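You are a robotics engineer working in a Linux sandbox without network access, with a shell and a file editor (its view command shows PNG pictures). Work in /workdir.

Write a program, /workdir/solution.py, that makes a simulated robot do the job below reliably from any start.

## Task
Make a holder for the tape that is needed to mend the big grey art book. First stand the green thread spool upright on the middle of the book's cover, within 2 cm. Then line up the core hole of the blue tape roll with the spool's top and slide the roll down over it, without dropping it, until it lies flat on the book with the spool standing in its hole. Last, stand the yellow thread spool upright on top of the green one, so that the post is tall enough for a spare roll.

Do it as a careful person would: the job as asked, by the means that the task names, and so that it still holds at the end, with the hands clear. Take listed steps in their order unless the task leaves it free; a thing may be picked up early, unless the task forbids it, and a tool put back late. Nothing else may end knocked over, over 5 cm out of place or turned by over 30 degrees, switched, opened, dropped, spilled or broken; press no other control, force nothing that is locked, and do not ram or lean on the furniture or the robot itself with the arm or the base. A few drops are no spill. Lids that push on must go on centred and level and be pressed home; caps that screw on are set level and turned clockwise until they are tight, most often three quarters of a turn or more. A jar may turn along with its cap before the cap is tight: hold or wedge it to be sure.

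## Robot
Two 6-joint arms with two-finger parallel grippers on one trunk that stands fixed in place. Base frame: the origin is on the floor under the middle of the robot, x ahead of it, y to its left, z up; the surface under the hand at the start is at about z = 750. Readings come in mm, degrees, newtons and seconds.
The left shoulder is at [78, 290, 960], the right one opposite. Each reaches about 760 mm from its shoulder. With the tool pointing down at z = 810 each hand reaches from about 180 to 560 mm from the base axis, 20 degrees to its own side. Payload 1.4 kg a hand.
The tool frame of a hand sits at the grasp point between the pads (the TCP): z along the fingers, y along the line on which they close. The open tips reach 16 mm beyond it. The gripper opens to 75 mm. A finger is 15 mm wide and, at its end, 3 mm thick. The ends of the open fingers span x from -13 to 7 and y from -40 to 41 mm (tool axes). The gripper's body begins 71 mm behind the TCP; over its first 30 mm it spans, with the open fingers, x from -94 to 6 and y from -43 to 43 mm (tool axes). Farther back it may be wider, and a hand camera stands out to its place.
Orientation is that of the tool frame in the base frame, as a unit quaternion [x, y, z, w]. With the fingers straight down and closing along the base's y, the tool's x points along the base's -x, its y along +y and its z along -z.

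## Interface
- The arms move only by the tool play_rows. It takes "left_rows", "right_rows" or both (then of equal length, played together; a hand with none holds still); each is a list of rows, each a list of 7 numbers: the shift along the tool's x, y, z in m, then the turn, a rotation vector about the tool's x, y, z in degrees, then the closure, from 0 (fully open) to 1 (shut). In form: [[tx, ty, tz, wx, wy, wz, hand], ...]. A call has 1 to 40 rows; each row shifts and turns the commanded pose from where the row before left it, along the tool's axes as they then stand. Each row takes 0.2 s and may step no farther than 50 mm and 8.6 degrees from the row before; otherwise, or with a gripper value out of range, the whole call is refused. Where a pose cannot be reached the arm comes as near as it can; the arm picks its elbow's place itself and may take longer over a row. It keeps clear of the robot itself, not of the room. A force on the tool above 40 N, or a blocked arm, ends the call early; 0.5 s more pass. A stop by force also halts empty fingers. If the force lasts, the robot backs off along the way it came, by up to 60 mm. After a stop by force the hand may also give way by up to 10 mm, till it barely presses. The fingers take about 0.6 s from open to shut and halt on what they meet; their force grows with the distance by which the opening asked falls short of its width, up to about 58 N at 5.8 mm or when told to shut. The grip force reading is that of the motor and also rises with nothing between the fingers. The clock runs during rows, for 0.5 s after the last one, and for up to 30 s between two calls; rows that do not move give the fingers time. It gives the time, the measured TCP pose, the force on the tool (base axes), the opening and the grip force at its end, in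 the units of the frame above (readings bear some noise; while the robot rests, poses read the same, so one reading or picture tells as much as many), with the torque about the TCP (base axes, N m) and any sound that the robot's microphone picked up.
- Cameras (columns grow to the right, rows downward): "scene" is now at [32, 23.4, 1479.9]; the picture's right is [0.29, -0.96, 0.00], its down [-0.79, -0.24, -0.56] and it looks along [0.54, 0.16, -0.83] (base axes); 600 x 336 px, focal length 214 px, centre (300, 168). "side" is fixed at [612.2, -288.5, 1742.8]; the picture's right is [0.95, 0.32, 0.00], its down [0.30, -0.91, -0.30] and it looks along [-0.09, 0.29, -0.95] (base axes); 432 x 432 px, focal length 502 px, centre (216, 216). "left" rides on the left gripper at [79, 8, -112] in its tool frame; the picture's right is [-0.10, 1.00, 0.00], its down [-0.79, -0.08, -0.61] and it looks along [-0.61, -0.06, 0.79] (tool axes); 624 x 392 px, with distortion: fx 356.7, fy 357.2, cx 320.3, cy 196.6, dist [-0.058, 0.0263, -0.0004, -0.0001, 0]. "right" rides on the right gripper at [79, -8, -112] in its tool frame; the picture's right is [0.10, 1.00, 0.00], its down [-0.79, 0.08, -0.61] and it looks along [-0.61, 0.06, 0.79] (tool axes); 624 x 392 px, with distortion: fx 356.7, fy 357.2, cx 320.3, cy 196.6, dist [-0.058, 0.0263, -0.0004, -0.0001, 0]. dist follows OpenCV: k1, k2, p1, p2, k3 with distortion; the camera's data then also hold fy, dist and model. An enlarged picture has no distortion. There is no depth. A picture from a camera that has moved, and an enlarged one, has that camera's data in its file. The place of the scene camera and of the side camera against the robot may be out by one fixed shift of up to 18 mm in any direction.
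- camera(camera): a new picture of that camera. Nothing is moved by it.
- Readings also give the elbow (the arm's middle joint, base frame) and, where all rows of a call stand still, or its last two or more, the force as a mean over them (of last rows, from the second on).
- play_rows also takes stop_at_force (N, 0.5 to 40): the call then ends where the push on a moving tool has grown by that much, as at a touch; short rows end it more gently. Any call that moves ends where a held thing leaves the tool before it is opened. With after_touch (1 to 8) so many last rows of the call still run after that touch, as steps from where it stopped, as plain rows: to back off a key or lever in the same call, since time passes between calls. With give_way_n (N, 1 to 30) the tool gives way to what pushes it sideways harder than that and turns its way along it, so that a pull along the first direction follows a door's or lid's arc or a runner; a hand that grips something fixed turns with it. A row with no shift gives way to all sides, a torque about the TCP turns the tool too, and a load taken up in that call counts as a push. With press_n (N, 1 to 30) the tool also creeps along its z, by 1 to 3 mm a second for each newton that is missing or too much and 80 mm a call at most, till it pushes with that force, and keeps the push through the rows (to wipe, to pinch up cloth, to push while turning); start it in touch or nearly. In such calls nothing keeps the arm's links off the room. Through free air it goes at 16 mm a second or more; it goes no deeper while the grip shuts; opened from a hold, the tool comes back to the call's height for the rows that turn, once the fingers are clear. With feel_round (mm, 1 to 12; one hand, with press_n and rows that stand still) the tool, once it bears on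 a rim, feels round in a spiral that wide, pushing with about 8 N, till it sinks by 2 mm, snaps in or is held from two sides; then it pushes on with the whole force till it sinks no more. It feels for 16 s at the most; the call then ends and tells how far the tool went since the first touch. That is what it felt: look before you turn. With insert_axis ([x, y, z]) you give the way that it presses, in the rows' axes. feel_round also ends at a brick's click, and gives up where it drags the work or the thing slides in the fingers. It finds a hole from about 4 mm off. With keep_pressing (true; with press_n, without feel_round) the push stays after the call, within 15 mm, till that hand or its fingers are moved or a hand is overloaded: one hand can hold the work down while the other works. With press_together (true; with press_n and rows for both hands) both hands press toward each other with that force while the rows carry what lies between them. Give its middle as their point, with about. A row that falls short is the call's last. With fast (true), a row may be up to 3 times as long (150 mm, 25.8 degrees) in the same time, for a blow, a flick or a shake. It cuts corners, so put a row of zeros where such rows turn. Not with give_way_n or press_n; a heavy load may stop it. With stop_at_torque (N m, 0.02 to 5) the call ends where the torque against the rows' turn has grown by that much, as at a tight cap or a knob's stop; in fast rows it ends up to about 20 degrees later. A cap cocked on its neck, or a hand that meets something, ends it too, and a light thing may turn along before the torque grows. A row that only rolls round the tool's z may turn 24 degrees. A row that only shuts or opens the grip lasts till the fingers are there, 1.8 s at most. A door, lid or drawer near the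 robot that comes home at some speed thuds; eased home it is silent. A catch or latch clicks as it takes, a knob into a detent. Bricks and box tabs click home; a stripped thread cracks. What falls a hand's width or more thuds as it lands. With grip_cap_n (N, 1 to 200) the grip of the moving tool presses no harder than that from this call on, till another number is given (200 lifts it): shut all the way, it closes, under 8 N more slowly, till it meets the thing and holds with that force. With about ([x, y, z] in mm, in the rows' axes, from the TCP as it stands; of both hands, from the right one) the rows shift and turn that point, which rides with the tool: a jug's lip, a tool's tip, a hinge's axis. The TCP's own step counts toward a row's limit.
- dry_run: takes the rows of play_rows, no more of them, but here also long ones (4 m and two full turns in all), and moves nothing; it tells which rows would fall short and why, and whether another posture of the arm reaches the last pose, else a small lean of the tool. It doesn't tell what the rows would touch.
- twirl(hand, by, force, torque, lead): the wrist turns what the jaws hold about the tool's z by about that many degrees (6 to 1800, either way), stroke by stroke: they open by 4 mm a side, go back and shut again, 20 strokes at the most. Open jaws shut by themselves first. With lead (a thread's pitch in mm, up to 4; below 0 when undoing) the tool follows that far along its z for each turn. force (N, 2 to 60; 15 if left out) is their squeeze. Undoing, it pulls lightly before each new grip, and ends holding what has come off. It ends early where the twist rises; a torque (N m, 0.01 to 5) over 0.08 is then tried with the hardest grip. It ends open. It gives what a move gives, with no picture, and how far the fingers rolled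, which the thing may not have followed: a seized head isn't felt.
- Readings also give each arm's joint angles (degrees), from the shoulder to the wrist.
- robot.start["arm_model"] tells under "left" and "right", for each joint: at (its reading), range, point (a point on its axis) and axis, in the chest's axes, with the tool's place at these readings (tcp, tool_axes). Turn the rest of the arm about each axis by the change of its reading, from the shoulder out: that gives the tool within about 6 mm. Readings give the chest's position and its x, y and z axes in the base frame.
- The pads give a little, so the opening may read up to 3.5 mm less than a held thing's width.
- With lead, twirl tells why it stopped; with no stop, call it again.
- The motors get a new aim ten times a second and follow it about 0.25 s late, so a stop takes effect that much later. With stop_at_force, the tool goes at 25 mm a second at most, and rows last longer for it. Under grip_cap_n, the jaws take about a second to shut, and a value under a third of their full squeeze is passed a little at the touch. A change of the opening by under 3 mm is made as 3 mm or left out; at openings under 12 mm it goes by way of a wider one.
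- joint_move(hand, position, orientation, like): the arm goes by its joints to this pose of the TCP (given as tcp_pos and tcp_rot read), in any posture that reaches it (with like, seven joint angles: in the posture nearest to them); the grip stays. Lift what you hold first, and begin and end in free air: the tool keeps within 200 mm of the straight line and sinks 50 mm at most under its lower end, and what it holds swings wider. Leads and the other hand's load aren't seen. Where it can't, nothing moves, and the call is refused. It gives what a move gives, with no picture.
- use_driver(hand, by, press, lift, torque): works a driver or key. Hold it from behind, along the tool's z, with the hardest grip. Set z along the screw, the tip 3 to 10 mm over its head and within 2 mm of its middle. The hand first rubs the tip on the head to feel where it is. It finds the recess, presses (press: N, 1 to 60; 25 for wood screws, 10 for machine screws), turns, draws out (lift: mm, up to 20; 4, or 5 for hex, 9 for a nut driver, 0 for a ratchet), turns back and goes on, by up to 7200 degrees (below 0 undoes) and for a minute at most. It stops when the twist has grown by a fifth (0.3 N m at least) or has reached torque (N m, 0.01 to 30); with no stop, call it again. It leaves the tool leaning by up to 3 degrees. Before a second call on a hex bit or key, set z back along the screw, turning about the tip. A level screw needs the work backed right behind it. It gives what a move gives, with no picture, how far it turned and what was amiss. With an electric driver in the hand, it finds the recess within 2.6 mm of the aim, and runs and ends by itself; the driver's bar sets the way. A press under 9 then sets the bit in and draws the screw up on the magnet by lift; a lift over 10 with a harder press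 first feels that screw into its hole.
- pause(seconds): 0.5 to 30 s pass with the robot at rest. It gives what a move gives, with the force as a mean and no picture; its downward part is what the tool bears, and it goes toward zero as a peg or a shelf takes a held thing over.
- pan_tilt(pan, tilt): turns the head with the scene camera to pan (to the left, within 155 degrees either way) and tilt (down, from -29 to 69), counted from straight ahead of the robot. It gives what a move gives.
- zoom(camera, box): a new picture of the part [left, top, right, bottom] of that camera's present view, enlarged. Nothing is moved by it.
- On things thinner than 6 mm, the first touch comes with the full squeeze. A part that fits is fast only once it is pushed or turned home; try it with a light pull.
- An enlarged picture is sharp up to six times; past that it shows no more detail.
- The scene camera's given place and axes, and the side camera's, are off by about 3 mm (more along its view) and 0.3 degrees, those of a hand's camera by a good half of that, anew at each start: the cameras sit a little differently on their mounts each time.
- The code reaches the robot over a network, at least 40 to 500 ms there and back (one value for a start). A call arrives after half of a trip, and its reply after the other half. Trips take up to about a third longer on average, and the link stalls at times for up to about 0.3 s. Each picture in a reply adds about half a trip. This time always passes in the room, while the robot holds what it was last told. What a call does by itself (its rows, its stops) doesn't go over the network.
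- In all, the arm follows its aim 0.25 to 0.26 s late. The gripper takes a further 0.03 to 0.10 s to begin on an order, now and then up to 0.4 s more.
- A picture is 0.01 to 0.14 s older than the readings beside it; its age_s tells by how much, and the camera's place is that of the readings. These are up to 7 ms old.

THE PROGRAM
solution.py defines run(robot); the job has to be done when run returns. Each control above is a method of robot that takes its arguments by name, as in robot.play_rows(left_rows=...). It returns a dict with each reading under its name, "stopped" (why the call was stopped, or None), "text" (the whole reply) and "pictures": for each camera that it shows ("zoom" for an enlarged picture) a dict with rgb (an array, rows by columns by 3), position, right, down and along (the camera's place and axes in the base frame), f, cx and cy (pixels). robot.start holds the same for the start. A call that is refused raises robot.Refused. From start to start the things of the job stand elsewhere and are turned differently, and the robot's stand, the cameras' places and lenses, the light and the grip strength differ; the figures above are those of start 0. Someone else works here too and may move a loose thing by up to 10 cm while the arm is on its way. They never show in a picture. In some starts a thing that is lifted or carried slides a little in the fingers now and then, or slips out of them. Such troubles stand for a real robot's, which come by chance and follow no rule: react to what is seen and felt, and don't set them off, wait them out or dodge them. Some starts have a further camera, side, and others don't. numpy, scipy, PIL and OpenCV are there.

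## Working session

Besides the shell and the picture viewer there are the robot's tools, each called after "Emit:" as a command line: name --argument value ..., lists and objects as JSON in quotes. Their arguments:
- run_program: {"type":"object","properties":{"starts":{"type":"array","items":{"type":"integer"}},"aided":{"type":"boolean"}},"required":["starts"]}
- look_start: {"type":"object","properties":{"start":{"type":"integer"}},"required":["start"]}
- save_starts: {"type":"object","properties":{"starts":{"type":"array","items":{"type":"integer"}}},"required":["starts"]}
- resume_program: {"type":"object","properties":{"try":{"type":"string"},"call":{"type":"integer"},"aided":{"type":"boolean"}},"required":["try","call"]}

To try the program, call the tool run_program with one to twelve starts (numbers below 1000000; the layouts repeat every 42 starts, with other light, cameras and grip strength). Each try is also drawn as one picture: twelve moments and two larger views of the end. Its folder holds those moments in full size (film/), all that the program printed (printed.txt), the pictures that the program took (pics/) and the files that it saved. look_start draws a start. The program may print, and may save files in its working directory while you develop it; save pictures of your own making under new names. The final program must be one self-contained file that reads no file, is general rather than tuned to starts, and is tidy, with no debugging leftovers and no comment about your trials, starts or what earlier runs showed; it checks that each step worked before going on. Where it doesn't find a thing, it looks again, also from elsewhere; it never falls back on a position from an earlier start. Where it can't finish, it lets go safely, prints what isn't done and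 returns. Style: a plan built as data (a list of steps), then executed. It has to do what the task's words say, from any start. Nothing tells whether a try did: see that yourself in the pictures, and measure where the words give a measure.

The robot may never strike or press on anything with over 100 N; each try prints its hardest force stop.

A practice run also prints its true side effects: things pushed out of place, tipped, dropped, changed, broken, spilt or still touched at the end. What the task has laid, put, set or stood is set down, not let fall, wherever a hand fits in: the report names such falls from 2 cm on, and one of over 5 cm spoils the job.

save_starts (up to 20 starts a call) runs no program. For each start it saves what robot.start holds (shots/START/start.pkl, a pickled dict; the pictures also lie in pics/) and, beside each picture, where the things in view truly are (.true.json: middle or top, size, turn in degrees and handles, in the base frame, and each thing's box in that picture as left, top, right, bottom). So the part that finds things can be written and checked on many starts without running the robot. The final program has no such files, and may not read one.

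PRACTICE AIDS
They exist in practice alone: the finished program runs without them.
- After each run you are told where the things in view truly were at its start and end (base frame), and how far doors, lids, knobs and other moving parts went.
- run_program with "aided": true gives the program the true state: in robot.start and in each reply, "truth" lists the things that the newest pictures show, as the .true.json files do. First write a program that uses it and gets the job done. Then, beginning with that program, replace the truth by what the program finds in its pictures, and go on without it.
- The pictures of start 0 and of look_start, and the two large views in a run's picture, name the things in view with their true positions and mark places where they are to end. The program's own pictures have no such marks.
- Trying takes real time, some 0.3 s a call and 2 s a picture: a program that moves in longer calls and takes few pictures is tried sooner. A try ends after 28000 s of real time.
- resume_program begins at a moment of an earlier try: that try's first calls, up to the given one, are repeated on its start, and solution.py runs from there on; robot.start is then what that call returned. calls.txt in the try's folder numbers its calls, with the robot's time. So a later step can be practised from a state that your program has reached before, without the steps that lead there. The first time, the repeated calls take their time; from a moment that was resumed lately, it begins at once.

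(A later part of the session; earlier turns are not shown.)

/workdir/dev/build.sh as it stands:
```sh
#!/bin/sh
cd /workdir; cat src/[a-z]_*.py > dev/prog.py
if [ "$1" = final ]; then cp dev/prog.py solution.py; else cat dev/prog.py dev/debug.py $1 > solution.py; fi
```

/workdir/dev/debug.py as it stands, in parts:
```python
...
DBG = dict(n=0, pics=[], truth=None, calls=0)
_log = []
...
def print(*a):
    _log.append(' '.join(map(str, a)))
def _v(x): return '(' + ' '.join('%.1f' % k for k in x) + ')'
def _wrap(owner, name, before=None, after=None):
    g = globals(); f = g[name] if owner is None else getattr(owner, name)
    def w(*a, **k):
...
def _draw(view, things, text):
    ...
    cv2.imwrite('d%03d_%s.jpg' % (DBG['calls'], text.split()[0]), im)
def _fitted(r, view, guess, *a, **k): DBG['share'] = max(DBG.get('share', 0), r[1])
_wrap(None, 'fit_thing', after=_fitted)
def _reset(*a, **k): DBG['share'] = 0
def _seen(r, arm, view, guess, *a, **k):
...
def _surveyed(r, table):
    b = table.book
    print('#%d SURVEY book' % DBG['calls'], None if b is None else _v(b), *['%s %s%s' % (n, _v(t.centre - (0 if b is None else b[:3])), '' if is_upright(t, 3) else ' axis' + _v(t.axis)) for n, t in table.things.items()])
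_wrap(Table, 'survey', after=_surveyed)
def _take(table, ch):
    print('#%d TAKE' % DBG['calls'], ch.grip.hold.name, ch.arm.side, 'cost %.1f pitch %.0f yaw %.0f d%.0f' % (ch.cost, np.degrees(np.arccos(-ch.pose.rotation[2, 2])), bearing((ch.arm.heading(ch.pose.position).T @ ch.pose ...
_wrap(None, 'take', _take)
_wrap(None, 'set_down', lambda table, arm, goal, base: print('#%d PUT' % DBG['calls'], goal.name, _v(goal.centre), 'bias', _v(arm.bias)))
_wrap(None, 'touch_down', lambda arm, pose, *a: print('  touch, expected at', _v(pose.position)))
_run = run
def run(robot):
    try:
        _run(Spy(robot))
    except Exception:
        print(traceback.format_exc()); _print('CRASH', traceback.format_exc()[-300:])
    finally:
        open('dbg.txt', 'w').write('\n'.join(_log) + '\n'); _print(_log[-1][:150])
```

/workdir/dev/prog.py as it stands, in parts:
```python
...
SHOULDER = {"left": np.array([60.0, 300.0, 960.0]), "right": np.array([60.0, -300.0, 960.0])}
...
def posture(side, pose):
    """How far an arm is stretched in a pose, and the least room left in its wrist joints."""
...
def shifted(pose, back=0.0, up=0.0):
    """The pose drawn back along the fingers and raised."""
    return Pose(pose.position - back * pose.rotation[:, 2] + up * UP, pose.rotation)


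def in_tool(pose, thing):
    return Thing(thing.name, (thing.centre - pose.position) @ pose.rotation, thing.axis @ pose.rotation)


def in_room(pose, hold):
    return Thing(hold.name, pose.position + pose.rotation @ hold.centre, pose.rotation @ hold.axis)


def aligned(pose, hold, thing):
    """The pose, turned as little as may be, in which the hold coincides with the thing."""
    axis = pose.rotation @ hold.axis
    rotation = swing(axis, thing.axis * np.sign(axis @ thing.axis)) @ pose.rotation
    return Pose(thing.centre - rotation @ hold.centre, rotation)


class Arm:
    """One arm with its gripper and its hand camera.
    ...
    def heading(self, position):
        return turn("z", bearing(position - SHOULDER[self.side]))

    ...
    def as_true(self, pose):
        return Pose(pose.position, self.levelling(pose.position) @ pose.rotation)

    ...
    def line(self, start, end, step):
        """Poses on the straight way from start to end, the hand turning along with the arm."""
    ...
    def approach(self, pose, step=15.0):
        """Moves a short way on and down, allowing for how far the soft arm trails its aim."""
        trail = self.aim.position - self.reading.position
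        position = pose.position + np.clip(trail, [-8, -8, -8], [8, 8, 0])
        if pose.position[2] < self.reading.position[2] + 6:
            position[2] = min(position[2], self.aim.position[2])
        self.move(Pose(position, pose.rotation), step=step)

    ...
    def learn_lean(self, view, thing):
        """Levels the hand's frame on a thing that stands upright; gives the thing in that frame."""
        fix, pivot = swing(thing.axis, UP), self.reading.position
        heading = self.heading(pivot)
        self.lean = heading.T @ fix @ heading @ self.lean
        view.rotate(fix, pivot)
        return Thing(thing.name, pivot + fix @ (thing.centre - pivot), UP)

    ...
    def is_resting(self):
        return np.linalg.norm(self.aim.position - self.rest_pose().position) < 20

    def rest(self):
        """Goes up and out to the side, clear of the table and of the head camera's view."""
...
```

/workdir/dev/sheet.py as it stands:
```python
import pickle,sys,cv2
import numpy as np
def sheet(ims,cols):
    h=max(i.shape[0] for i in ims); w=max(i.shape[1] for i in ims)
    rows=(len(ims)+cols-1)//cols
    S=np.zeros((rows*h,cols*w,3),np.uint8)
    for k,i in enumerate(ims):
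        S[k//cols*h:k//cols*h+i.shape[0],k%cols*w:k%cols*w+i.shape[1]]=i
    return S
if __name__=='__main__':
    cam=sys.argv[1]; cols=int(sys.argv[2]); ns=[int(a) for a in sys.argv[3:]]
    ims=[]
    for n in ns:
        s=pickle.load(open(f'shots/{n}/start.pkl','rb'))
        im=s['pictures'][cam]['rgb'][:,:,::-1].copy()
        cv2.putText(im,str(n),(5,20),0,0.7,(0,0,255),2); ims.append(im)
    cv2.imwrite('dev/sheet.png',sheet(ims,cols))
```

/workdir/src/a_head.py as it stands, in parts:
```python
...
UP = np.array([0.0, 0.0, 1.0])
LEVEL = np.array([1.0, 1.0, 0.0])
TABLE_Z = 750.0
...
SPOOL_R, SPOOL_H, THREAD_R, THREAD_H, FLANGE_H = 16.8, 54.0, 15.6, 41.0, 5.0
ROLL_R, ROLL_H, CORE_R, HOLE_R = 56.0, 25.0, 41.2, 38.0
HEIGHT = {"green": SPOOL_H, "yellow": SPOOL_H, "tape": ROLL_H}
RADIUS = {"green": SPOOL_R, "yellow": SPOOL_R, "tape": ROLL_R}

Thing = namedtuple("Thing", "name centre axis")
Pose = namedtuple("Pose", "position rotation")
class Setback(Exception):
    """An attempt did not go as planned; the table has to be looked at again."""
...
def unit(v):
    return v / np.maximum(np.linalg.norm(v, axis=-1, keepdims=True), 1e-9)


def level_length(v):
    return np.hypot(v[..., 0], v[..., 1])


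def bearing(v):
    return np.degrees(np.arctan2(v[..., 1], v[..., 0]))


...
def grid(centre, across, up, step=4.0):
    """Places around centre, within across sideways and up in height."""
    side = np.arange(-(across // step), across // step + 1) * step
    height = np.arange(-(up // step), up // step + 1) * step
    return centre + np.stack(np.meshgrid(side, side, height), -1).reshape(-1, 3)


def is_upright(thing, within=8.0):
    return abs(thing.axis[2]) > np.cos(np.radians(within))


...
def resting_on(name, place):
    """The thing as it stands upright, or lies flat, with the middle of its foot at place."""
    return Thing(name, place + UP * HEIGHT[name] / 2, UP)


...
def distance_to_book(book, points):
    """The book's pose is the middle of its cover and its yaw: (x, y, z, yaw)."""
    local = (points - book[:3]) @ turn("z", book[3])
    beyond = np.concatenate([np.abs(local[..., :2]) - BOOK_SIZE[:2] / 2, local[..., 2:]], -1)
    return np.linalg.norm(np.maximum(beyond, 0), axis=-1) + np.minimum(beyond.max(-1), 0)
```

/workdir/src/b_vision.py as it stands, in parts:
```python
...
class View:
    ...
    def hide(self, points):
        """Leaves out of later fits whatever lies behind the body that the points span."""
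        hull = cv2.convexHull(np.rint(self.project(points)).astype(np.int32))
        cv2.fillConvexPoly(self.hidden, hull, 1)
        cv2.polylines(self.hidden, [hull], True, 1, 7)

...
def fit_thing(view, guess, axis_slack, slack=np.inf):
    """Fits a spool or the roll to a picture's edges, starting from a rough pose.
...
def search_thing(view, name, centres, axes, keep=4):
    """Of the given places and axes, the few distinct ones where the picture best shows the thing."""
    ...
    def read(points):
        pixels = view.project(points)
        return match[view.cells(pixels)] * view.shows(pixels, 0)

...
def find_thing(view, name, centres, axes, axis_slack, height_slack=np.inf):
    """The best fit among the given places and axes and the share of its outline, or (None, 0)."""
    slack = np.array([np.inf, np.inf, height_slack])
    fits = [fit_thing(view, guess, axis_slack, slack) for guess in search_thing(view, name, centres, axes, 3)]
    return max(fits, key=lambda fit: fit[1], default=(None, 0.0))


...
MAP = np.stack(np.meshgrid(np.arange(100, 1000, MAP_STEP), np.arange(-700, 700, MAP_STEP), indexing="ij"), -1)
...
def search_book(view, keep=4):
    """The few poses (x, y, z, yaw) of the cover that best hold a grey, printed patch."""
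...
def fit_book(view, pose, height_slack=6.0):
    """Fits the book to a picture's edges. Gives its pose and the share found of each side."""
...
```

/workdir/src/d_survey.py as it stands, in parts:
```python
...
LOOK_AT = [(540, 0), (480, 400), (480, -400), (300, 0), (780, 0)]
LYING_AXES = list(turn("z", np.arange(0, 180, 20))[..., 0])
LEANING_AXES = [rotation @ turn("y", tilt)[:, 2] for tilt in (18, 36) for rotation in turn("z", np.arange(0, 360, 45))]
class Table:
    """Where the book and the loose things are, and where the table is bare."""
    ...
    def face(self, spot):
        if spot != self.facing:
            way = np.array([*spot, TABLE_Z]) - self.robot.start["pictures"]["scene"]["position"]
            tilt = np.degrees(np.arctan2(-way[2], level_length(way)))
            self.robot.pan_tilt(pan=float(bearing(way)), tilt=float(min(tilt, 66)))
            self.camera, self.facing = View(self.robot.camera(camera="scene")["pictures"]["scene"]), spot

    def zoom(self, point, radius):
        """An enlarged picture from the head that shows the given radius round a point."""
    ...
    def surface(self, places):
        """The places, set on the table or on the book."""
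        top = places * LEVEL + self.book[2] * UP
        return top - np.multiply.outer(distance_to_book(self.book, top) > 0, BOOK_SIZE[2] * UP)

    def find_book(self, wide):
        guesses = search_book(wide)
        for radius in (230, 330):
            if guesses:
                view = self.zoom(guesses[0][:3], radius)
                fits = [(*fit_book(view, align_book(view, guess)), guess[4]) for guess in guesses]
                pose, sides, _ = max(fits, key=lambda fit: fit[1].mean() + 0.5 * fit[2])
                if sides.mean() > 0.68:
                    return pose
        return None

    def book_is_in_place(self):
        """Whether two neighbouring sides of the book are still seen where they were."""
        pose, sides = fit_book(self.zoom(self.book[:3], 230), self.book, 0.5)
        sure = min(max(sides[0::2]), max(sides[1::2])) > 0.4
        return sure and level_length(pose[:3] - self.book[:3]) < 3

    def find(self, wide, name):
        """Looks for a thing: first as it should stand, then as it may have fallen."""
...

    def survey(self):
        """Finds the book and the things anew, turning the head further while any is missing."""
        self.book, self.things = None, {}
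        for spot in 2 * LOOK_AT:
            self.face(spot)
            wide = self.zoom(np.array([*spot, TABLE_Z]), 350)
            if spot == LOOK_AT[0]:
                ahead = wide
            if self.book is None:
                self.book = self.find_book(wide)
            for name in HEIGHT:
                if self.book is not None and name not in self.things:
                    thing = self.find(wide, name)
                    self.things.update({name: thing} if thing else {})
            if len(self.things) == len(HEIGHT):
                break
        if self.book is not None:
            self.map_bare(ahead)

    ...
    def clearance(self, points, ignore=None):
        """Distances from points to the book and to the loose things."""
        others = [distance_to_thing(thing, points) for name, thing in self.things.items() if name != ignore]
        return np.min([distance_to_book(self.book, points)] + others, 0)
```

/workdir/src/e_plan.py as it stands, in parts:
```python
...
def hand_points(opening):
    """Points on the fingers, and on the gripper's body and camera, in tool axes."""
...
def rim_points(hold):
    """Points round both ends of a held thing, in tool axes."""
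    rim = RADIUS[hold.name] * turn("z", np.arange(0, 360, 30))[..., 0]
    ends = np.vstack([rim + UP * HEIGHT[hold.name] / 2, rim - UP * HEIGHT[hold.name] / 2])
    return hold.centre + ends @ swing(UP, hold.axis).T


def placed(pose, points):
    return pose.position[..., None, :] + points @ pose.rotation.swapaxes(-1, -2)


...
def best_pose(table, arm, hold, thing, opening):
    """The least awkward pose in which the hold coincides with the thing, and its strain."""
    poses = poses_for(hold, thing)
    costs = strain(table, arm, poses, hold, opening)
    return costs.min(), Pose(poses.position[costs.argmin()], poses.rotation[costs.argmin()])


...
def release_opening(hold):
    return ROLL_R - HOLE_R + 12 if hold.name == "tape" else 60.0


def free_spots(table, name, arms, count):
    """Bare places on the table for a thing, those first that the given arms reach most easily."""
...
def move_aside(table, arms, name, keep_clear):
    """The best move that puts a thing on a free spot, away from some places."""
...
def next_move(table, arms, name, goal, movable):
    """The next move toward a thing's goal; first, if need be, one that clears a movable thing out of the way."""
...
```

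View /workdir/dev/sheet.png

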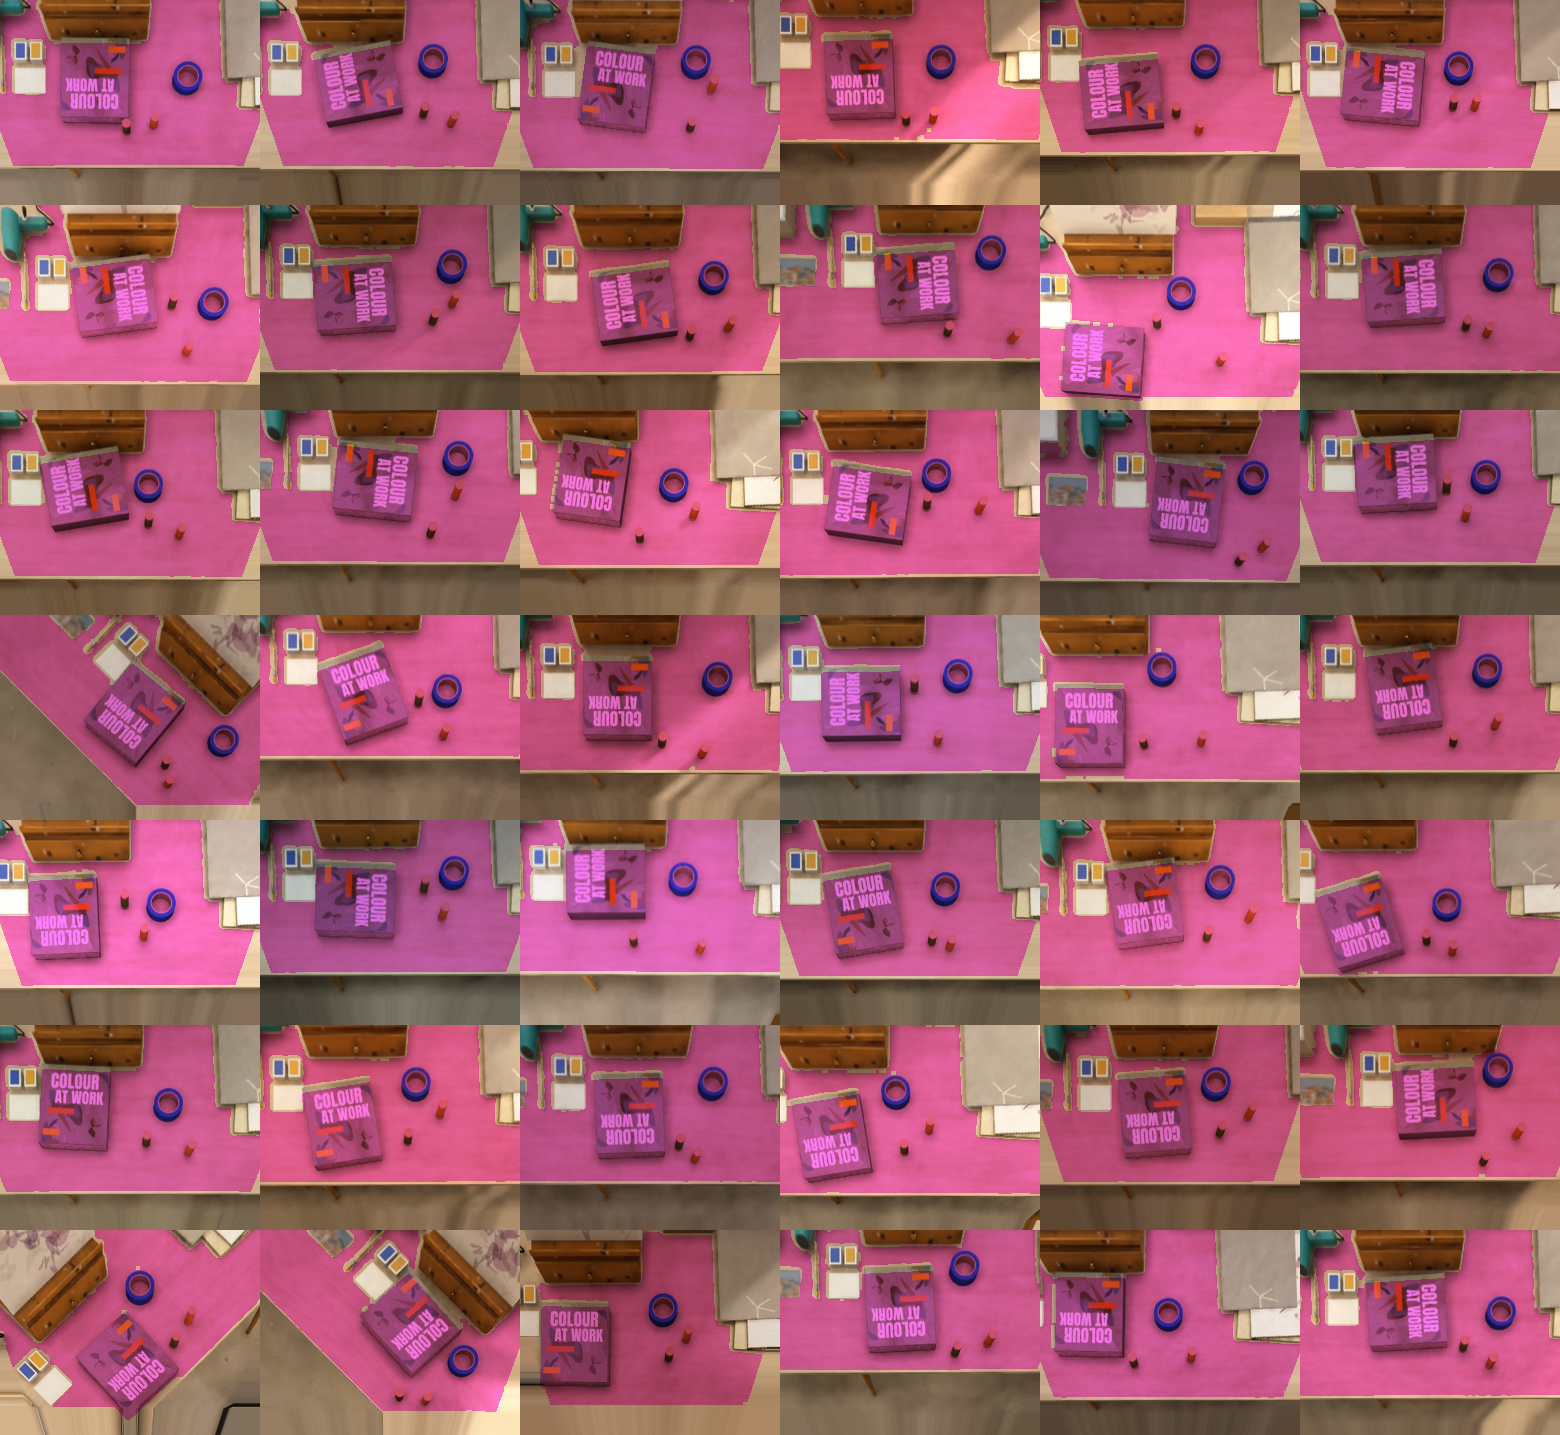

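```bash
cd /workdir; cat > src/f_skills.py <<'E'
# ---------------------------------------------------------------- taking and setting down

def travel(table, arm, pose):
    """Goes to a pose, no higher than it takes to pass well over everything on the way."""
    start = arm.as_true(arm.aim)
    points = np.vstack([*hand_points(arm.width), *([rim_points(arm.hold)] if arm.hold else [])])
    lowest = 930 if arm.is_resting() else min(start.position[2], pose.position[2])
    for height in np.arange(lowest, lowest + 160, 10):
        first, last = (shifted(end, up=max(height - end.position[2], 0)) for end in (start, pose))
        swept = placed(arm.line(first, last, 15), points) - arm.bias
        if min(table.clearance(swept).min(), swept[..., 2].min() - table.floor) > 36:
            break
    arm.move(first, last, step=30 if arm.hold else 45)
    if last.position[2] > pose.position[2]:
        arm.move(pose, step=20)


def lift(arm, height, step=15.0):
    arm.move(shifted(arm.as_true(arm.aim), up=height), step=step)


def see_standing(arm, view, guess, across, least_share):
    """Finds a thing that rests on something in a hand picture, and levels the hand's frame on it."""
    upright = is_upright(guess)
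    thing, share = find_thing(view, guess.name, grid(guess.centre, across, min(across, 20), 4 if across > 20 else 3),
                              [guess.axis], 5 if upright else 12)
    if share < least_share:
        raise Setback(f"the hand camera does not find the {LABEL[guess.name]} where it was")
    if upright and share > 0.7 and is_upright(thing, 10):
        return arm.learn_lean(view, thing)
    return thing._replace(axis=UP) if upright else thing


def see_held(arm, view):
    """Measures how the thing sits in the fingers now, and hides it in the view."""
    guess = in_room(arm.pose, arm.hold)
    thing, share = fit_thing(view, guess, 10)
    if share < 0.7:
        pivots = Rotation.from_rotvec(np.outer((0, -15, 15, -30, 30), arm.pose.rotation[:, 1]), degrees=True)
        slid = find_thing(view, guess.name, grid(guess.centre, 21, 21, 3), pivots.apply(guess.axis), 12)
        thing, share = max((thing, share), slid, key=lambda fit: fit[1])
    if share < 0.4:
        raise Setback(f"the hand camera does not find the {LABEL[guess.name]} in the fingers")
    arm.hold = in_tool(arm.pose, thing)
    view.hide(rim_points(thing))


def reach_for(table, move):
    """Brings the hand into its grip, looking at the thing from ever nearer. Gives the thing as seen."""
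    arm, grip = move.arm, move.grip
    known = table.things[grip.hold.name]
    thing = known._replace(centre=known.centre + arm.bias)
    pose = Pose(move.pose.position + arm.bias, move.pose.rotation)
    arm.grip(grip.opening)
    travel(table, arm, shifted(pose, back=100, up=15))
    if table.refresh():
        raise Setback("something has been moved")
    for across, least_share, back, up in ((40, 0.6, 35, 25), (18, 0.5, 0, 0)):
        thing = see_standing(arm, arm.view(), thing, across, least_share)
        pose = aligned(pose, grip.hold, thing)
        arm.approach(shifted(pose, back, up))
    for last in (False, False, True):
        thing = see_standing(arm, arm.view(), thing, 12, 0.4)
        pose = aligned(pose, grip.hold, thing)
        miss = arm.pose.position - pose.position
        if last or level_length(miss) < 5 and -9 < miss[2] < 6:
            break
        arm.approach(pose)
    if np.linalg.norm(miss) > 16:
        raise Setback(f"the fingers do not get to the {LABEL[known.name]}")
    arm.bias = thing.centre - known.centre
    return thing


def pull(table, move):
    """Hooks the shut fingers into the roll and slides it to its target."""
    arm = move.arm
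    lane = move.target.centre - table.things["tape"].centre
    reach_for(table, move)
    start = arm.as_true(arm.aim)
    arm.move(Pose(start.position + lane, start.rotation), step=10)
    lift(arm, 70)


def take(table, move):
    """Closes the fingers on a thing, lifts it and checks that it came along."""
    arm = move.arm
    thing = reach_for(table, move)
    arm.grip(0)
    arm.hold = in_tool(arm.pose, thing)
    del table.things[thing.name]
    lift(arm, 50, step=12)
    see_held(arm, arm.view())


def touch_down(arm, height, doubt):
    """Lowers the hand in small steps till its load bears, at about the given height of the TCP."""
    stalls = 0
    while arm.reading.position[2] > height - 2 * doubt + 3:
        before = arm.reading.position[2]
        lift(arm, -3)
        stalls = stalls + 1 if before - arm.reading.position[2] < 1 else 0
        if before < height + doubt + 2 and stalls >= min(doubt, 2):
            return
        if stalls >= 5:
            raise Setback(f"something is in the way of the {LABEL[arm.hold.name]}")


def see_below(arm, base):
    """Finds the spool that stands under the held thing, which hides a part of it."""
    view = arm.view()
    see_held(arm, view)
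    seen, share = fit_thing(view, base, 0.3, 6.0)
    if share < 0.2:
        raise Setback(f"the hand camera does not find the {LABEL[base.name]} under the {LABEL[arm.hold.name]}")
    return seen._replace(axis=UP)


def lower_onto(table, arm, pose, target, base):
    """Lines the held thing up with a standing spool and lowers it over that spool or onto it."""
    is_roll = target.name == "tape"
    offset, base = target.centre - base.centre, base._replace(centre=base.centre + arm.bias)
    over = SPOOL_H * is_roll
    if is_roll:
        offset += 8 * unit((pose.position - base.centre) * LEVEL)
    ahead = unit(pose.rotation[:, 2] * LEVEL)
    aside = np.cross(UP, ahead)
    aside *= np.sign(aside @ (pose.position - base.centre if is_roll else SHOULDER[arm.side] * [0, 1, 0]))
    lookout = pose.position - 105 * ahead + (RADIUS[target.name] + 25) * aside + (over + 25) * UP
    travel(table, arm, Pose(lookout, pose.rotation))
    if table.refresh():
        raise Setback("something has been moved")
    view = arm.view()
    see_held(arm, view)
    base = see_standing(arm, view, base, 32, 0.45)
    pose_for = lambda spool: aligned(pose, arm.hold, target._replace(centre=spool.centre + offset))
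    if arm.reading.position[2] < pose_for(base).position[2] + over + 18:
        lift(arm, 20)
    arm.approach(shifted(pose_for(base), up=over + 20))
    for gap in (over + 8, 25, 8) if is_roll else (11, 6, 3):
        if gap > 30 or not is_roll:
            base = see_below(arm, base)
        arm.approach(shifted(pose_for(base), up=gap), step=10)
    if is_roll:
        return touch_down(arm, pose_for(base).position[2], 4)
    for _ in range(4):
        base = see_below(arm, base)
        touch_down(arm, pose_for(base).position[2], 1)
        base = see_below(arm, base)
        miss = arm.pose.position - pose_for(base).position
        if level_length(miss) < 5 and miss[2] < 3:
            return
        if level_length(miss) >= 5:
            lift(arm, 25)
            for gap in (8, 3):
                arm.approach(shifted(pose_for(base), up=gap), step=10)
    raise Setback(f"the {LABEL[target.name]} does not come to stand in line")


def lower_at(table, arm, pose, target):
    """Lowers the held thing onto a bare place."""
    travel(table, arm, shifted(pose, up=40))
    if table.refresh():
        raise Setback("something has been moved")
    see_held(arm, arm.view())
    pose = aligned(pose, arm.hold, target._replace(centre=target.centre + arm.bias))
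    for gap in (18, 7):
        arm.approach(shifted(pose, up=gap), step=10)
    touch_down(arm, pose.position[2], 12)


def set_down(table, arm, target, base=None):
    """Brings the held thing to its target, lined up on the base spool if there is one, and lets go."""
    cost, pose = best_pose(table, arm, arm.hold, target, release_opening(arm.hold))
    if not np.isfinite(cost):
        raise Setback(f"the {LABEL[target.name]} cannot be set down there as it is held")
    pose = Pose(pose.position + arm.bias, pose.rotation)
    if base:
        lower_onto(table, arm, pose, target, base)
    else:
        lower_at(table, arm, pose, target)
    let_go(arm)


def let_go(arm):
    opening, arm.hold = release_opening(arm.hold), None
    arm.grip(opening)
    lift(arm, 85)


E
cat > src/g_job.py <<'E'
# ---------------------------------------------------------------- the job

Step = namedtuple("Step", "text name base rise slack")
STEPS = [
    Step("stand the green spool on the middle of the book", "green", None, 0.0, 11.0),
    Step("slide the tape roll down over the green spool", "tape", "green", 0.0, 22.0),
    Step("stand the yellow spool on top of the green one", "yellow", "green", SPOOL_H, 8.0),
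]
MOST_MOVES = 16


def goal_of(table, step):
    middle = table.things[step.base].centre if step.base else table.book[:3]
    return resting_on(step.name, middle * LEVEL + (table.book[2] + step.rise) * UP)


def is_done(table, step, leeway=0.0):
    thing = table.things.get(step.name)
    if thing is None or not is_upright(thing) or step.base and step.base not in table.things:
        return False
    miss = thing.centre - goal_of(table, step).centre
    return level_length(miss) < step.slack + leeway and abs(miss[2]) < 10


def open_steps(table):
    """The steps from the first one that is not done; one that is built upon gets some leeway."""
    for k, step in enumerate(STEPS):
        if not is_done(table, step, 6.0 * any(is_done(table, later) for later in STEPS[k + 1:])):
            return STEPS[k:]
    return []


def plan(table, arms, steps):
    """The next move for the first of the steps; things of later steps that are in its place go first."""
    step, later = steps[0], [later.name for later in steps[1:] if later.name in table.things]
    goal = goal_of(table, step)
    for name in reversed(later):
        if level_length(table.things[name].centre - goal.centre) < RADIUS[name] + RADIUS[step.name] + 25:
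            return move_aside(table, arms, name, np.array([goal.centre]))
    return next_move(table, arms, step.name, goal, later)


def nearest_spot(table, arm):
    """The free spot on which the arm best sets down what it holds."""
    def cost(spot):
        way = level_length(spot.centre - arm.pose.position)
        return best_pose(table, arm, arm.hold, spot, release_opening(arm.hold))[0] + way / 80

    return min((spot for _, spot in free_spots(table, arm.hold.name, [arm], 24)), key=cost)


def deliver(table, arm, step, target):
    """Sets the held thing down: at the target, or with none at the step's goal; failing that, on a free spot."""
    for attempt in range(5):
        try:
            if target is None and attempt < 3:
                return set_down(table, arm, goal_of(table, step), table.things.get(step.base))
            return set_down(table, arm, target if attempt == 0 else nearest_spot(table, arm))
        except Setback as setback:
            print(setback)
            back_off(arm)
            if not arm.hold:
                return


def back_off(arm):
    lift(arm, 40)
    if arm.width < 8:
        arm.hold = None


def carry_out(table, step, move):
    if move.grip.opening == 0:
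        return pull(table, move)
    to_goal = move.target.name == step.name and np.allclose(move.target.centre, goal_of(table, step).centre)
    try:
        take(table, move)
    except Setback as setback:
        print(setback)
        back_off(move.arm)
    if move.arm.hold:
        deliver(table, move.arm, step, None if to_goal else move.target)


def run(robot):
    table, arms = Table(robot), [Arm(robot, side) for side in SHOULDER]
    steps = STEPS
    for moves_left in range(MOST_MOVES, -1, -1):
        for arm in arms:
            arm.rest()
        table.survey()
        if table.book is None:
            break
        steps = open_steps(table)
        if not steps or not moves_left or steps[0].name not in table.things:
            break
        move = plan(table, arms, steps)
        if not np.isfinite(move.cost):
            break
        try:
            carry_out(table, steps[0], move)
        except Setback as setback:
            print(setback)
            back_off(move.arm)
        if move.arm.hold:
            break
    print("Not done: " + "; ".join(step.text for step in steps) if steps else "The tape holder stands.")
E
python3 - <<'E'
p='src/a_head.py'; s=open(p).read()
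s=s.replace('''RADIUS = {"green": SPOOL_R, "yellow": SPOOL_R, "tape": ROLL_R}
''','''RADIUS = {"green": SPOOL_R, "yellow": SPOOL_R, "tape": ROLL_R}
LABEL = {"green": "green spool", "yellow": "yellow spool", "tape": "tape roll"}
''')
open(p,'w').write(s)
p='src/d_survey.py'; s=open(p).read()
a=s.index('    def book_is_in_place'); b=s.index('    def survey')
s=s[:a]+'''    def find(self, wide, name, standing_only=False):
        """Looks for a thing, first as it should stand, then as it may have fallen. Gives it and its share."""
        places = self.surface(np.pad(MAP.reshape(-1, 2), ((0, 0), (0, 1))))
        standing = places + UP * HEIGHT[name] / 2
        if name == "yellow" and "green" in self.things:
            standing = np.vstack([standing, grid(self.things["green"].centre + UP * SPOOL_H, 16, 0)])
        fallen = (places + UP * 26, LEANING_AXES) if name == "tape" else (places + UP * SPOOL_R, LYING_AXES)
        best = (None, 0.0)
        for centres, axes, slack in [(standing, [UP], 1), (*fallen, 10)][:1 if standing_only else 2]:
            for guess in search_thing(wide, name, centres, axes, 1 if standing_only else 3):
                near = centres[np.linalg.norm(centres - guess.centre, axis=1) < 80]
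                fit = find_thing(self.zoom(guess.centre, 70), name, near, axes, slack, slack)
                best = max(best, fit, key=lambda fit: fit[1])
                if best[1] > 0.75:
                    return best
        return best

    def refresh(self):
        """Follows what the head, past the arm, plainly sees in a new place. Tells whether there was any."""
        self.face(LOOK_AT[0])
        wide, moved = self.zoom(np.array([*LOOK_AT[0], TABLE_Z]), 350), False
        if np.sort(fit_book(wide, self.book, 0.5)[1])[-3:].mean() < 0.6:
            book = self.find_book(wide, (330,), 0.6)
            if book is not None and level_length(book[:3] - self.book[:3]) > 8:
                self.book, moved = book, True
        for name, known in list(self.things.items()):
            if not search_thing(wide, name, grid(known.centre, 8, 0), [known.axis], 1):
                thing, share = self.find(wide, name, standing_only=True)
                if share > 0.75 and np.linalg.norm(thing.centre - known.centre) > 12:
                    self.things[name], moved = thing, True
        return moved

'''+s[b:]
s=s.replace('''    def find_book(self, wide):
        guesses = search_book(wide)
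        for radius in (230, 330):''','''    def find_book(self, wide, radii=(230, 330), least_share=0.68):
        guesses = search_book(wide)
        for radius in radii:''').replace("if sides.mean() > 0.68:","if sides.mean() > least_share:")
s=s.replace('''                    thing = self.find(wide, name)
                    self.things.update({name: thing} if thing else {})''','''                    thing, share = self.find(wide, name)
                    self.things.update({name: thing} if share > 0.5 else {})''')
open(p,'w').write(s)
p='src/e_plan.py'; s=open(p).read()
s=s.replace('''    return ROLL_R - HOLE_R + 12 if hold.name == "tape" else 60.0''','''    return ROLL_R - HOLE_R + 13 if hold.name == "tape" else 66.0''')
open(p,'w').write(s)
p='dev/debug.py'; s=open(p).read()
a=s.index('def _take('); b=s.index('_run = run')
s=s[:a]+'''def _take(table, ch):
    print('#%d %s' % (DBG['calls'], 'PULL' if ch.grip.opening == 0 else 'TAKE'), ch.grip.hold.name, ch.arm.side, 'cost %.1f pitch %.0f yaw %.0f d%.0f' % (ch.cost, np.degrees(np.arccos(-ch.pose.rotation[2, 2])), bearing((ch.arm.heading(ch.pose.position).T @ ch.pose.rotation)[:, 1]) - 90, posture(ch.arm.side, ch.pose)[0]), 'hold', _v(ch.grip.hold.centre))
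_wrap(None, 'reach_for', _take)
_wrap(None, 'set_down', lambda table, arm, goal, base=None: print('#%d PUT' % DBG['calls'], goal.name, _v(goal.centre), 'bias', _v(arm.bias), 'GOAL' if distance_to_book(table.book, goal.centre - 100 * UP) < 0 else ''))
_wrap(None, 'touch_down', lambda arm, h, d: print('  touch, expected at %.1f' % h))
_wrap(None, 'let_go', lambda arm: print('#%d LETGO' % DBG['calls']))
def _below(r, arm, base):
    L = arm.heading(arm.reading.position); t = in_room(arm.pose, arm.hold)
    print('  #%d below s%.2f' % (DBG['calls'], DBG['lastshare']), 'moved', _v((r.centre - base.centre) @ L), 'OVER', _v((t.centre - r.centre) @ L - UP * (HEIGHT[t.name] + 54) / 2))
    _draw(DBG['lastview'], [r, t], 'held %d %.2f' % (DBG['calls'], DBG['lastshare']))
_wrap(None, 'see_below', after=_below)
_wrap(Table, 'refresh', after=lambda r, table: (print('  #%d refresh' % DBG['calls'], r), r and _surveyed(r, table)))
_wrap(Table, 'find', after=lambda r, table, wide, name, **k: r[1] < 0.8 and print('  #%d find' % DBG['calls'], name, 's%.2f' % r[1], k, r[0] and _v(r[0].centre)))
_wrap(None, 'fit_book', after=lambda r, view, pose, *a: a and print('  book sides', _v(r[1])))
'''+s[b:]
s=s.replace("def _fitted(r, view, guess, *a, **k): DBG['share'] = max(DBG.get('share', 0), r[1])","def _fitted(r, view, guess, *a, **k): DBG['share'] = max(DBG.get('share', 0), r[1]); DBG['lastshare'] = r[1]; DBG['lastview'] = view")
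s=s.replace("def _reset(*a, **k): DBG['share'] = 0","def _reset(*a, **k): DBG['share'] = 0; DBG['lastview'] = a[1]")
s=s.replace("""    _log.append(' '.join(map(str, a)))""","""    _log.append(' '.join(map(str, a)))
    if isinstance(a[0], Setback):
        _log[-1] = '#%d SETBACK ' % DBG['calls'] + _log[-1]
        if 'camera does not' in _log[-1]: _draw(DBG['lastview'], [], 'fail %d %.2f' % (DBG['calls'], DBG['share']))""")
open(p,'w').write(s)
E
dev/build.sh; python3 -c "import solution"
```

```text
(no output)
```

Emit:
run_program --starts '[30,9]'

```text
start 30: the program ran to its end; ended at 744 s after 676 calls; force stops 1, the hardest at 40 N; side effects: none; picture: runs/015_start30/film.png
truly, at the start (base frame, mm): thread spool middle [518.0, -79.0, 777.0], turned 106.0 degrees; art book middle [645.0, 197.0, 768.0], turned -93.0 degrees; masking tape middle [663.0, -165.0, 762.0], turned -22.0 degrees; thread spool middle [483.0, -247.0, 777.0], turned 117.0 degrees
truly, at the end (base frame, mm): thread spool middle [652.0, 196.0, 813.0], turned 138.0 degrees; art book middle [645.0, 197.0, 768.0], turned -93.0 degrees; masking tape middle [420.0, 310.0, 762.0], turned 106.0 degrees; thread spool middle [483.0, -247.0, 777.0], turned 117.0 degrees
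truly, parts that move: table easel drawer slides from 0 (shut) to 150 (open) mm: 0 at the start, 0 to 0 on the way, 0 at the end; paint dryer power switch turns from 0 (shut) to 50 (open) degrees: -0 at the start, -0 to -0 on the way, -0 at the end
Not done: slide the tape roll down over the green spool; stand the yellow spool on top of the green one

start 9: the program ran to its end; ended at 637 s after 664 calls; force stops 0; side effects: none; picture: runs/015_start9/film.png
truly, at the start (base frame, mm): thread spool middle [477.0, -143.0, 777.0], turned -81.0 degrees; art book middle [655.0, -25.0, 768.0], turned -176.0 degrees; masking tape middle [786.0, -311.0, 762.0], turned -46.0 degrees; thread spool middle [451.0, -398.0, 777.0], turned -121.0 degrees
truly, at the end (base frame, mm): thread spool middle [658.0, -26.0, 813.0], turned -81.0 degrees; art book middle [655.0, -25.0, 768.0], turned -176.0 degrees; masking tape middle [459.0, -131.0, 762.0], turned -131.0 degrees; thread spool middle [451.0, -398.0, 777.0], turned -121.0 degrees
truly, parts that move: table easel drawer slides from 0 (shut) to 150 (open) mm: 0 at the start, 0 to 0 on the way, 0 at the end; paint dryer power switch turns from 0 (shut) to 50 (open) degrees: -0 at the start, -0 to -0 on the way, -0 at the end
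Not done: slide the tape roll down over the green spool; stand the yellow spool on top of the green one
```

```bash
cd /workdir; grep -v '^   #' runs/015_start30/dbg.txt | cut -c1-170 | head -90
```

```text
#9 SURVEY book (646.1 206.1 787.6 87.0) green (-127.0 -275.5 -9.2) yellow (-162.4 -442.9 -9.2) tape (17.0 -361.2 -23.9)
#9 TAKE green left cost 0.1 pitch 46 yaw -1 d433 hold (4.2 0.0 -1.4)
  book sides (0.6 0.4 0.4 1.0)
  #13 refresh False
  #14 see green s0.90 moved (9.8 -5.7 -11.0) rel (76.4 -7.8 -104.4) lean (-4.1 -3.0)
  #16 see green s1.00 moved (-0.8 -0.1 3.0) rel (19.5 -0.3 -47.4) lean (-4.3 -3.6)
  #18 see green s1.00 moved (0.8 -0.4 1.0) rel (1.1 0.2 1.2) lean (-4.4 -2.7)
  #20 see green s1.00 moved (-0.6 0.3 0.2) rel (-5.7 0.1 0.6) lean (-4.4 -1.3)
  #23 held green s0.95 rel (-7.5 -0.6 -1.1) tilt (2.0 -0.1) 
#23 PUT green (646.1 206.1 814.6) bias (3.5 -10.4 -6.8) GOAL
  book sides (0.8 0.9 1.0 0.6)
  #25 refresh False
  #26 held green s1.00 rel (-9.3 0.3 -0.7) tilt (-1.2 -0.1) 
  touch, expected at 808.3
#34 LETGO
#42 SURVEY book (646.2 206.1 787.6 87.0) green (7.1 -0.3 26.8) yellow (-162.5 -442.9 -9.2) tape (16.9 -361.2 -23.9)
#42 TAKE tape right cost 6.5 pitch 45 yaw 12 d458 hold (6.4 -48.0 0.7)
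  book sides (1.0 0.8 1.0 1.0)
  #46 refresh False
  #47 see tape s0.78 moved (1.6 -11.7 -5.8) rel (76.3 -41.1 -104.2) lean (-1.5 -1.8)
  #49 see tape s1.00 moved (-0.8 -0.1 0.9) rel (31.1 -42.3 -52.4) lean (-1.7 -1.7)
  #51 see tape s0.76 moved (0.7 2.5 0.3) rel (9.6 -42.5 -4.2) lean (-1.6 -1.8)
  #53 see tape s0.81 moved (-0.1 -0.2 0.0) rel (6.8 -48.9 -4.3) lean (-1.6 -1.8)
  #56 held tape s0.63 rel (13.2 -43.3 -5.2) tilt (2.5 -0.2) 
#56 PUT tape (436.0 -16.0 764.1) bias (4.0 -8.7 -4.6) 
  book sides (0.9 0.8 0.9 1.0)
  #60 find yellow s0.23 {'standing_only': True} (868.0 257.1 778.6)
  #60 refresh False
  #61 held tape s0.68 rel (2.9 -45.9 -4.7) tilt (1.0 -0.2) 
  touch, expected at 763.9
#67 LETGO
#75 SURVEY book (646.3 206.1 787.5 87.0) green (7.1 -0.2 26.8) yellow (-162.5 -442.9 -9.1) tape (-207.0 -216.6 -24.1)
#75 TAKE tape left cost 2.0 pitch 45 yaw 4 d331 hold (6.4 -48.0 0.7)
  book sides (1.0 0.2 0.6 1.0)
  #79 refresh False
  #80 see tape s1.00 moved (-4.5 1.9 -3.0) rel (66.1 -40.0 -99.5) lean (-4.4 -3.6)
  #82 see tape s1.00 moved (-0.2 1.8 1.2) rel (28.0 -42.6 -50.0) lean (-4.3 -3.5)
  #84 see tape s0.79 moved (-0.2 -0.2 0.3) rel (-1.3 -48.6 -4.3) lean (-4.2 -3.6)
  #87 held tape s0.81 rel (3.7 -46.5 -3.7) tilt (1.4 0.5) 
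#87 PUT tape (653.4 205.9 800.0) bias (1.5 -4.7 -8.4) GOAL
  book sides (0.6 0.8 1.0 1.0)
  #89 refresh False
  #90 held tape s0.72 rel (5.8 -45.5 -3.4) tilt (1.5 -0.2) 
#90 SETBACK the hand camera does not find the green spool where it was
#91 PUT tape (653.4 205.9 800.0) bias (1.5 -4.7 -8.4) GOAL
  book sides (0.7 0.8 1.0 1.0)
  #93 refresh False
  #94 held tape s0.72 rel (5.2 -45.0 -4.4) tilt (0.9 -0.3) 
#94 SETBACK the hand camera does not find the green spool where it was
#95 PUT tape (653.4 205.9 800.0) bias (1.5 -4.7 -8.4) GOAL
  book sides (0.7 0.8 0.9 1.0)
  #97 refresh False
  #98 held tape s0.73 rel (5.8 -45.5 -4.6) tilt (1.0 -0.3) 
#98 SETBACK the hand camera does not find the green spool where it was
#99 PUT tape (412.0 320.0 764.0) bias (1.5 -4.7 -8.4) 
  book sides (0.9 1.0 1.0 1.0)
  #102 refresh False
  #103 held tape s0.74 rel (-1.3 -46.4 -4.8) tilt (1.0 -0.3) 
  touch, expected at 760.2
#111 LETGO
#119 SURVEY book (646.7 206.2 787.3 87.0) green (7.0 -0.2 26.8) yellow (-162.8 -443.1 -9.2) tape (-219.7 121.3 -24.0)
#119 TAKE tape left cost 2.2 pitch 45 yaw -2 d211 hold (6.4 -48.0 0.7)
  book sides (1.0 0.8 1.0 1.0)
  #123 refresh False
  #124 see tape s0.99 moved (-7.0 -7.0 -3.7) rel (57.9 -56.8 -96.6) lean (-4.8 -3.6)
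  #126 see tape s1.00 moved (-0.0 0.9 0.4) rel (24.9 -48.4 -50.9) lean (-4.9 -3.6)
  #128 see tape s0.89 moved (0.3 0.5 0.0) rel (-5.7 -45.8 -5.0) lean (-5.0 -3.8)
  #131 held tape s0.76 rel (-1.2 -45.9 -4.2) tilt (0.3 1.1) 
#131 PUT tape (653.7 205.9 799.8) bias (-4.0 -11.6 -11.6) GOAL
  book sides (0.7 0.9 1.0 1.0)
  #133 refresh False
  #134 held tape s0.74 rel (3.3 -45.9 -5.9) tilt (1.0 -0.2) 
#134 SETBACK the hand camera does not find the green spool where it was
#135 PUT tape (653.7 205.9 799.8) bias (-4.0 -11.6 -11.6) GOAL
  book sides (0.7 0.8 1.0 1.0)
  #137 refresh False
  #138 held tape s0.78 rel (3.6 -46.1 -5.2) tilt (1.0 -0.1) 
#138 SETBACK the hand camera does not find the green spool where it was
#139 PUT tape (653.7 205.9 799.8) bias (-4.0 -11.6 -11.6) GOAL
  book sides (0.7 0.8 1.0 1.0)
  #141 refresh False
  #142 held tape s0.77 rel (3.6 -45.8 -5.1) tilt (1.0 -0.1) 
#142 SETBACK the hand camera does not find the green spool where it was
#143 PUT tape (412.0 320.0 763.8) bias (-4.0 -11.6 -11.6) 
  book sides (1.0 1.0 1.0 1.0)
  #146 refresh False
  #147 held tape s0.80 rel (-2.5 -46.0 -5.4) tilt (1.1 -0.1) 
  touch, expected at 757.5
#154 LETGO
#162 SURVEY book (646.7 206.2 787.2 87.0) green (7.1 -0.2 26.8) yellow (-162.7 -443.1 -9.2) tape (-224.2 113.2 -23.9)
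```

```bash
cd /workdir; cat dev/crop.py; python3 dev/crop.py 015_start30 1 0,0,624,392 90 56 87 26; grep -n '!!' runs/015_start*/dbg.txt | cut -c1-250 | head; grep -v '^   #' runs/015_start9/dbg.txt | cut -c1-170 | sed -n 14,60p
```

```text
import sys,cv2,glob; sys.path.insert(0,'/workdir/dev')
from sheet import sheet
run=sys.argv[1]; sc=float(sys.argv[2]); x0,y0,x1,y1=map(int,sys.argv[3].split(',')); ims=[]
for k in sys.argv[4:]:
    for f in sorted(glob.glob('/workdir/runs/%s/d%03d_*.jpg'%(run,int(k)))):
        im=cv2.resize(cv2.imread(f)[y0:y1,x0:x1],None,fx=sc,fy=sc,interpolation=cv2.INTER_CUBIC if sc>1 else cv2.INTER_AREA); cv2.putText(im,f.split('/')[-1][:-4],(4,im.shape[0]-6),0,.5,(255,255,0),1); ims.append(im)
cv2.imwrite('/workdir/dev/sheet.png',sheet(ims,max(1,min(len(ims),1500//ims[0].shape[1]))))
runs/015_start30/dbg.txt:233:  !! 198 play_rows stopped in row 1 (left hand): the force on the tool passed its limit at 40 N (the readings are from after the stop); the commanded pose is now the measured one [('stopped in row 1 (left hand)', 'the for
  #26 refresh False
  #27 held green s0.75 rel (-3.6 0.5 -2.3) tilt (-3.6 1.1) 
  touch, expected at 820.0
#33 LETGO
#41 SURVEY book (671.1 -30.6 786.3 4.3) green (3.4 0.0 27.0) yellow (-204.5 -373.7 -9.1) tape (131.6 -285.5 -23.7)
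#41 PULL tape right cost 15.7 pitch 54 yaw 1 d527 hold (-4.0 0.0 30.4)
  book sides (0.9 1.0 0.9 0.9)
  #45 refresh False
  #46 see tape s1.00 moved (-1.1 -6.5 -0.5) rel (105.5 -2.9 -97.7) lean (-1.8 1.9)
  #48 see tape s0.99 moved (0.2 2.4 1.2) rel (56.8 0.4 -57.9) lean (-1.7 1.8)
  #50 see tape s0.84 moved (0.5 2.0 0.7) rel (25.4 2.8 -14.5) lean (-1.6 1.7)
#58 SURVEY book (671.0 -30.5 786.3 4.3) green (3.3 0.0 27.0) yellow (-204.4 -373.7 -9.1) tape (2.0 -281.0 -23.7)
#58 TAKE tape right cost 5.4 pitch 48 yaw -4 d442 hold (6.4 48.0 0.4)
  book sides (0.9 1.0 0.9 1.0)
  #62 refresh False
  #63 see tape s0.98 moved (2.5 -5.4 -2.8) rel (75.5 36.2 -96.7) lean (-1.1 1.8)
  #65 see tape s0.98 moved (0.6 -0.2 0.6) rel (31.4 42.8 -49.3) lean (-1.1 1.8)
  #67 see tape s0.65 moved (0.3 2.0 0.2) rel (1.1 50.3 -4.5) lean (-1.1 1.8)
  #70 held tape s0.63 rel (3.0 44.6 -5.8) tilt (2.2 -0.2) 
#70 PUT tape (674.3 -30.5 798.8) bias (-13.1 6.0 4.1) GOAL
  book sides (0.9 0.9 0.8 0.6)
  #72 refresh False
  #73 held tape s0.57 rel (2.4 44.9 -5.6) tilt (1.4 -0.0) 
#73 SETBACK the hand camera does not find the green spool where it was
#74 PUT tape (674.3 -30.5 798.8) bias (-13.1 6.0 4.1) GOAL
  book sides (0.9 1.0 0.7 0.8)
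  #76 refresh False
  #77 held tape s0.55 rel (2.2 44.5 -5.7) tilt (0.7 -0.0) 
#77 SETBACK the hand camera does not find the green spool where it was
#78 PUT tape (674.3 -30.5 798.8) bias (-13.1 6.0 4.1) GOAL
  book sides (1.0 0.8 0.9 0.8)
  #80 refresh False
  #81 held tape s0.55 rel (2.2 45.0 -5.6) tilt (0.8 0.2) 
#81 SETBACK the hand camera does not find the green spool where it was
#82 PUT tape (472.0 -184.0 762.8) bias (-13.1 6.0 4.1) 
  book sides (1.0 1.0 0.9 1.0)
  #86 find yellow s0.17 {'standing_only': True} (935.3 -75.4 777.3)
  #86 refresh False
  #87 held tape s0.66 rel (-0.4 44.1 -5.3) tilt (0.7 0.1) 
  touch, expected at 772.0
#93 LETGO
#101 SURVEY book (670.5 -30.6 786.6 4.2) green (3.5 0.1 27.0) yellow (-204.2 -373.4 -9.1) tape (-193.7 -153.8 -23.6)
#101 TAKE tape right cost 5.5 pitch 49 yaw 1 d264 hold (6.4 48.0 0.4)
  book sides (1.0 0.9 0.9 1.0)
  #106 find yellow s0.17 {'standing_only': True} (948.5 43.0 777.7)
  #106 refresh False
  #107 see tape s0.99 moved (-0.5 -1.2 -1.5) rel (70.1 47.1 -94.0) lean (-1.5 1.7)
```

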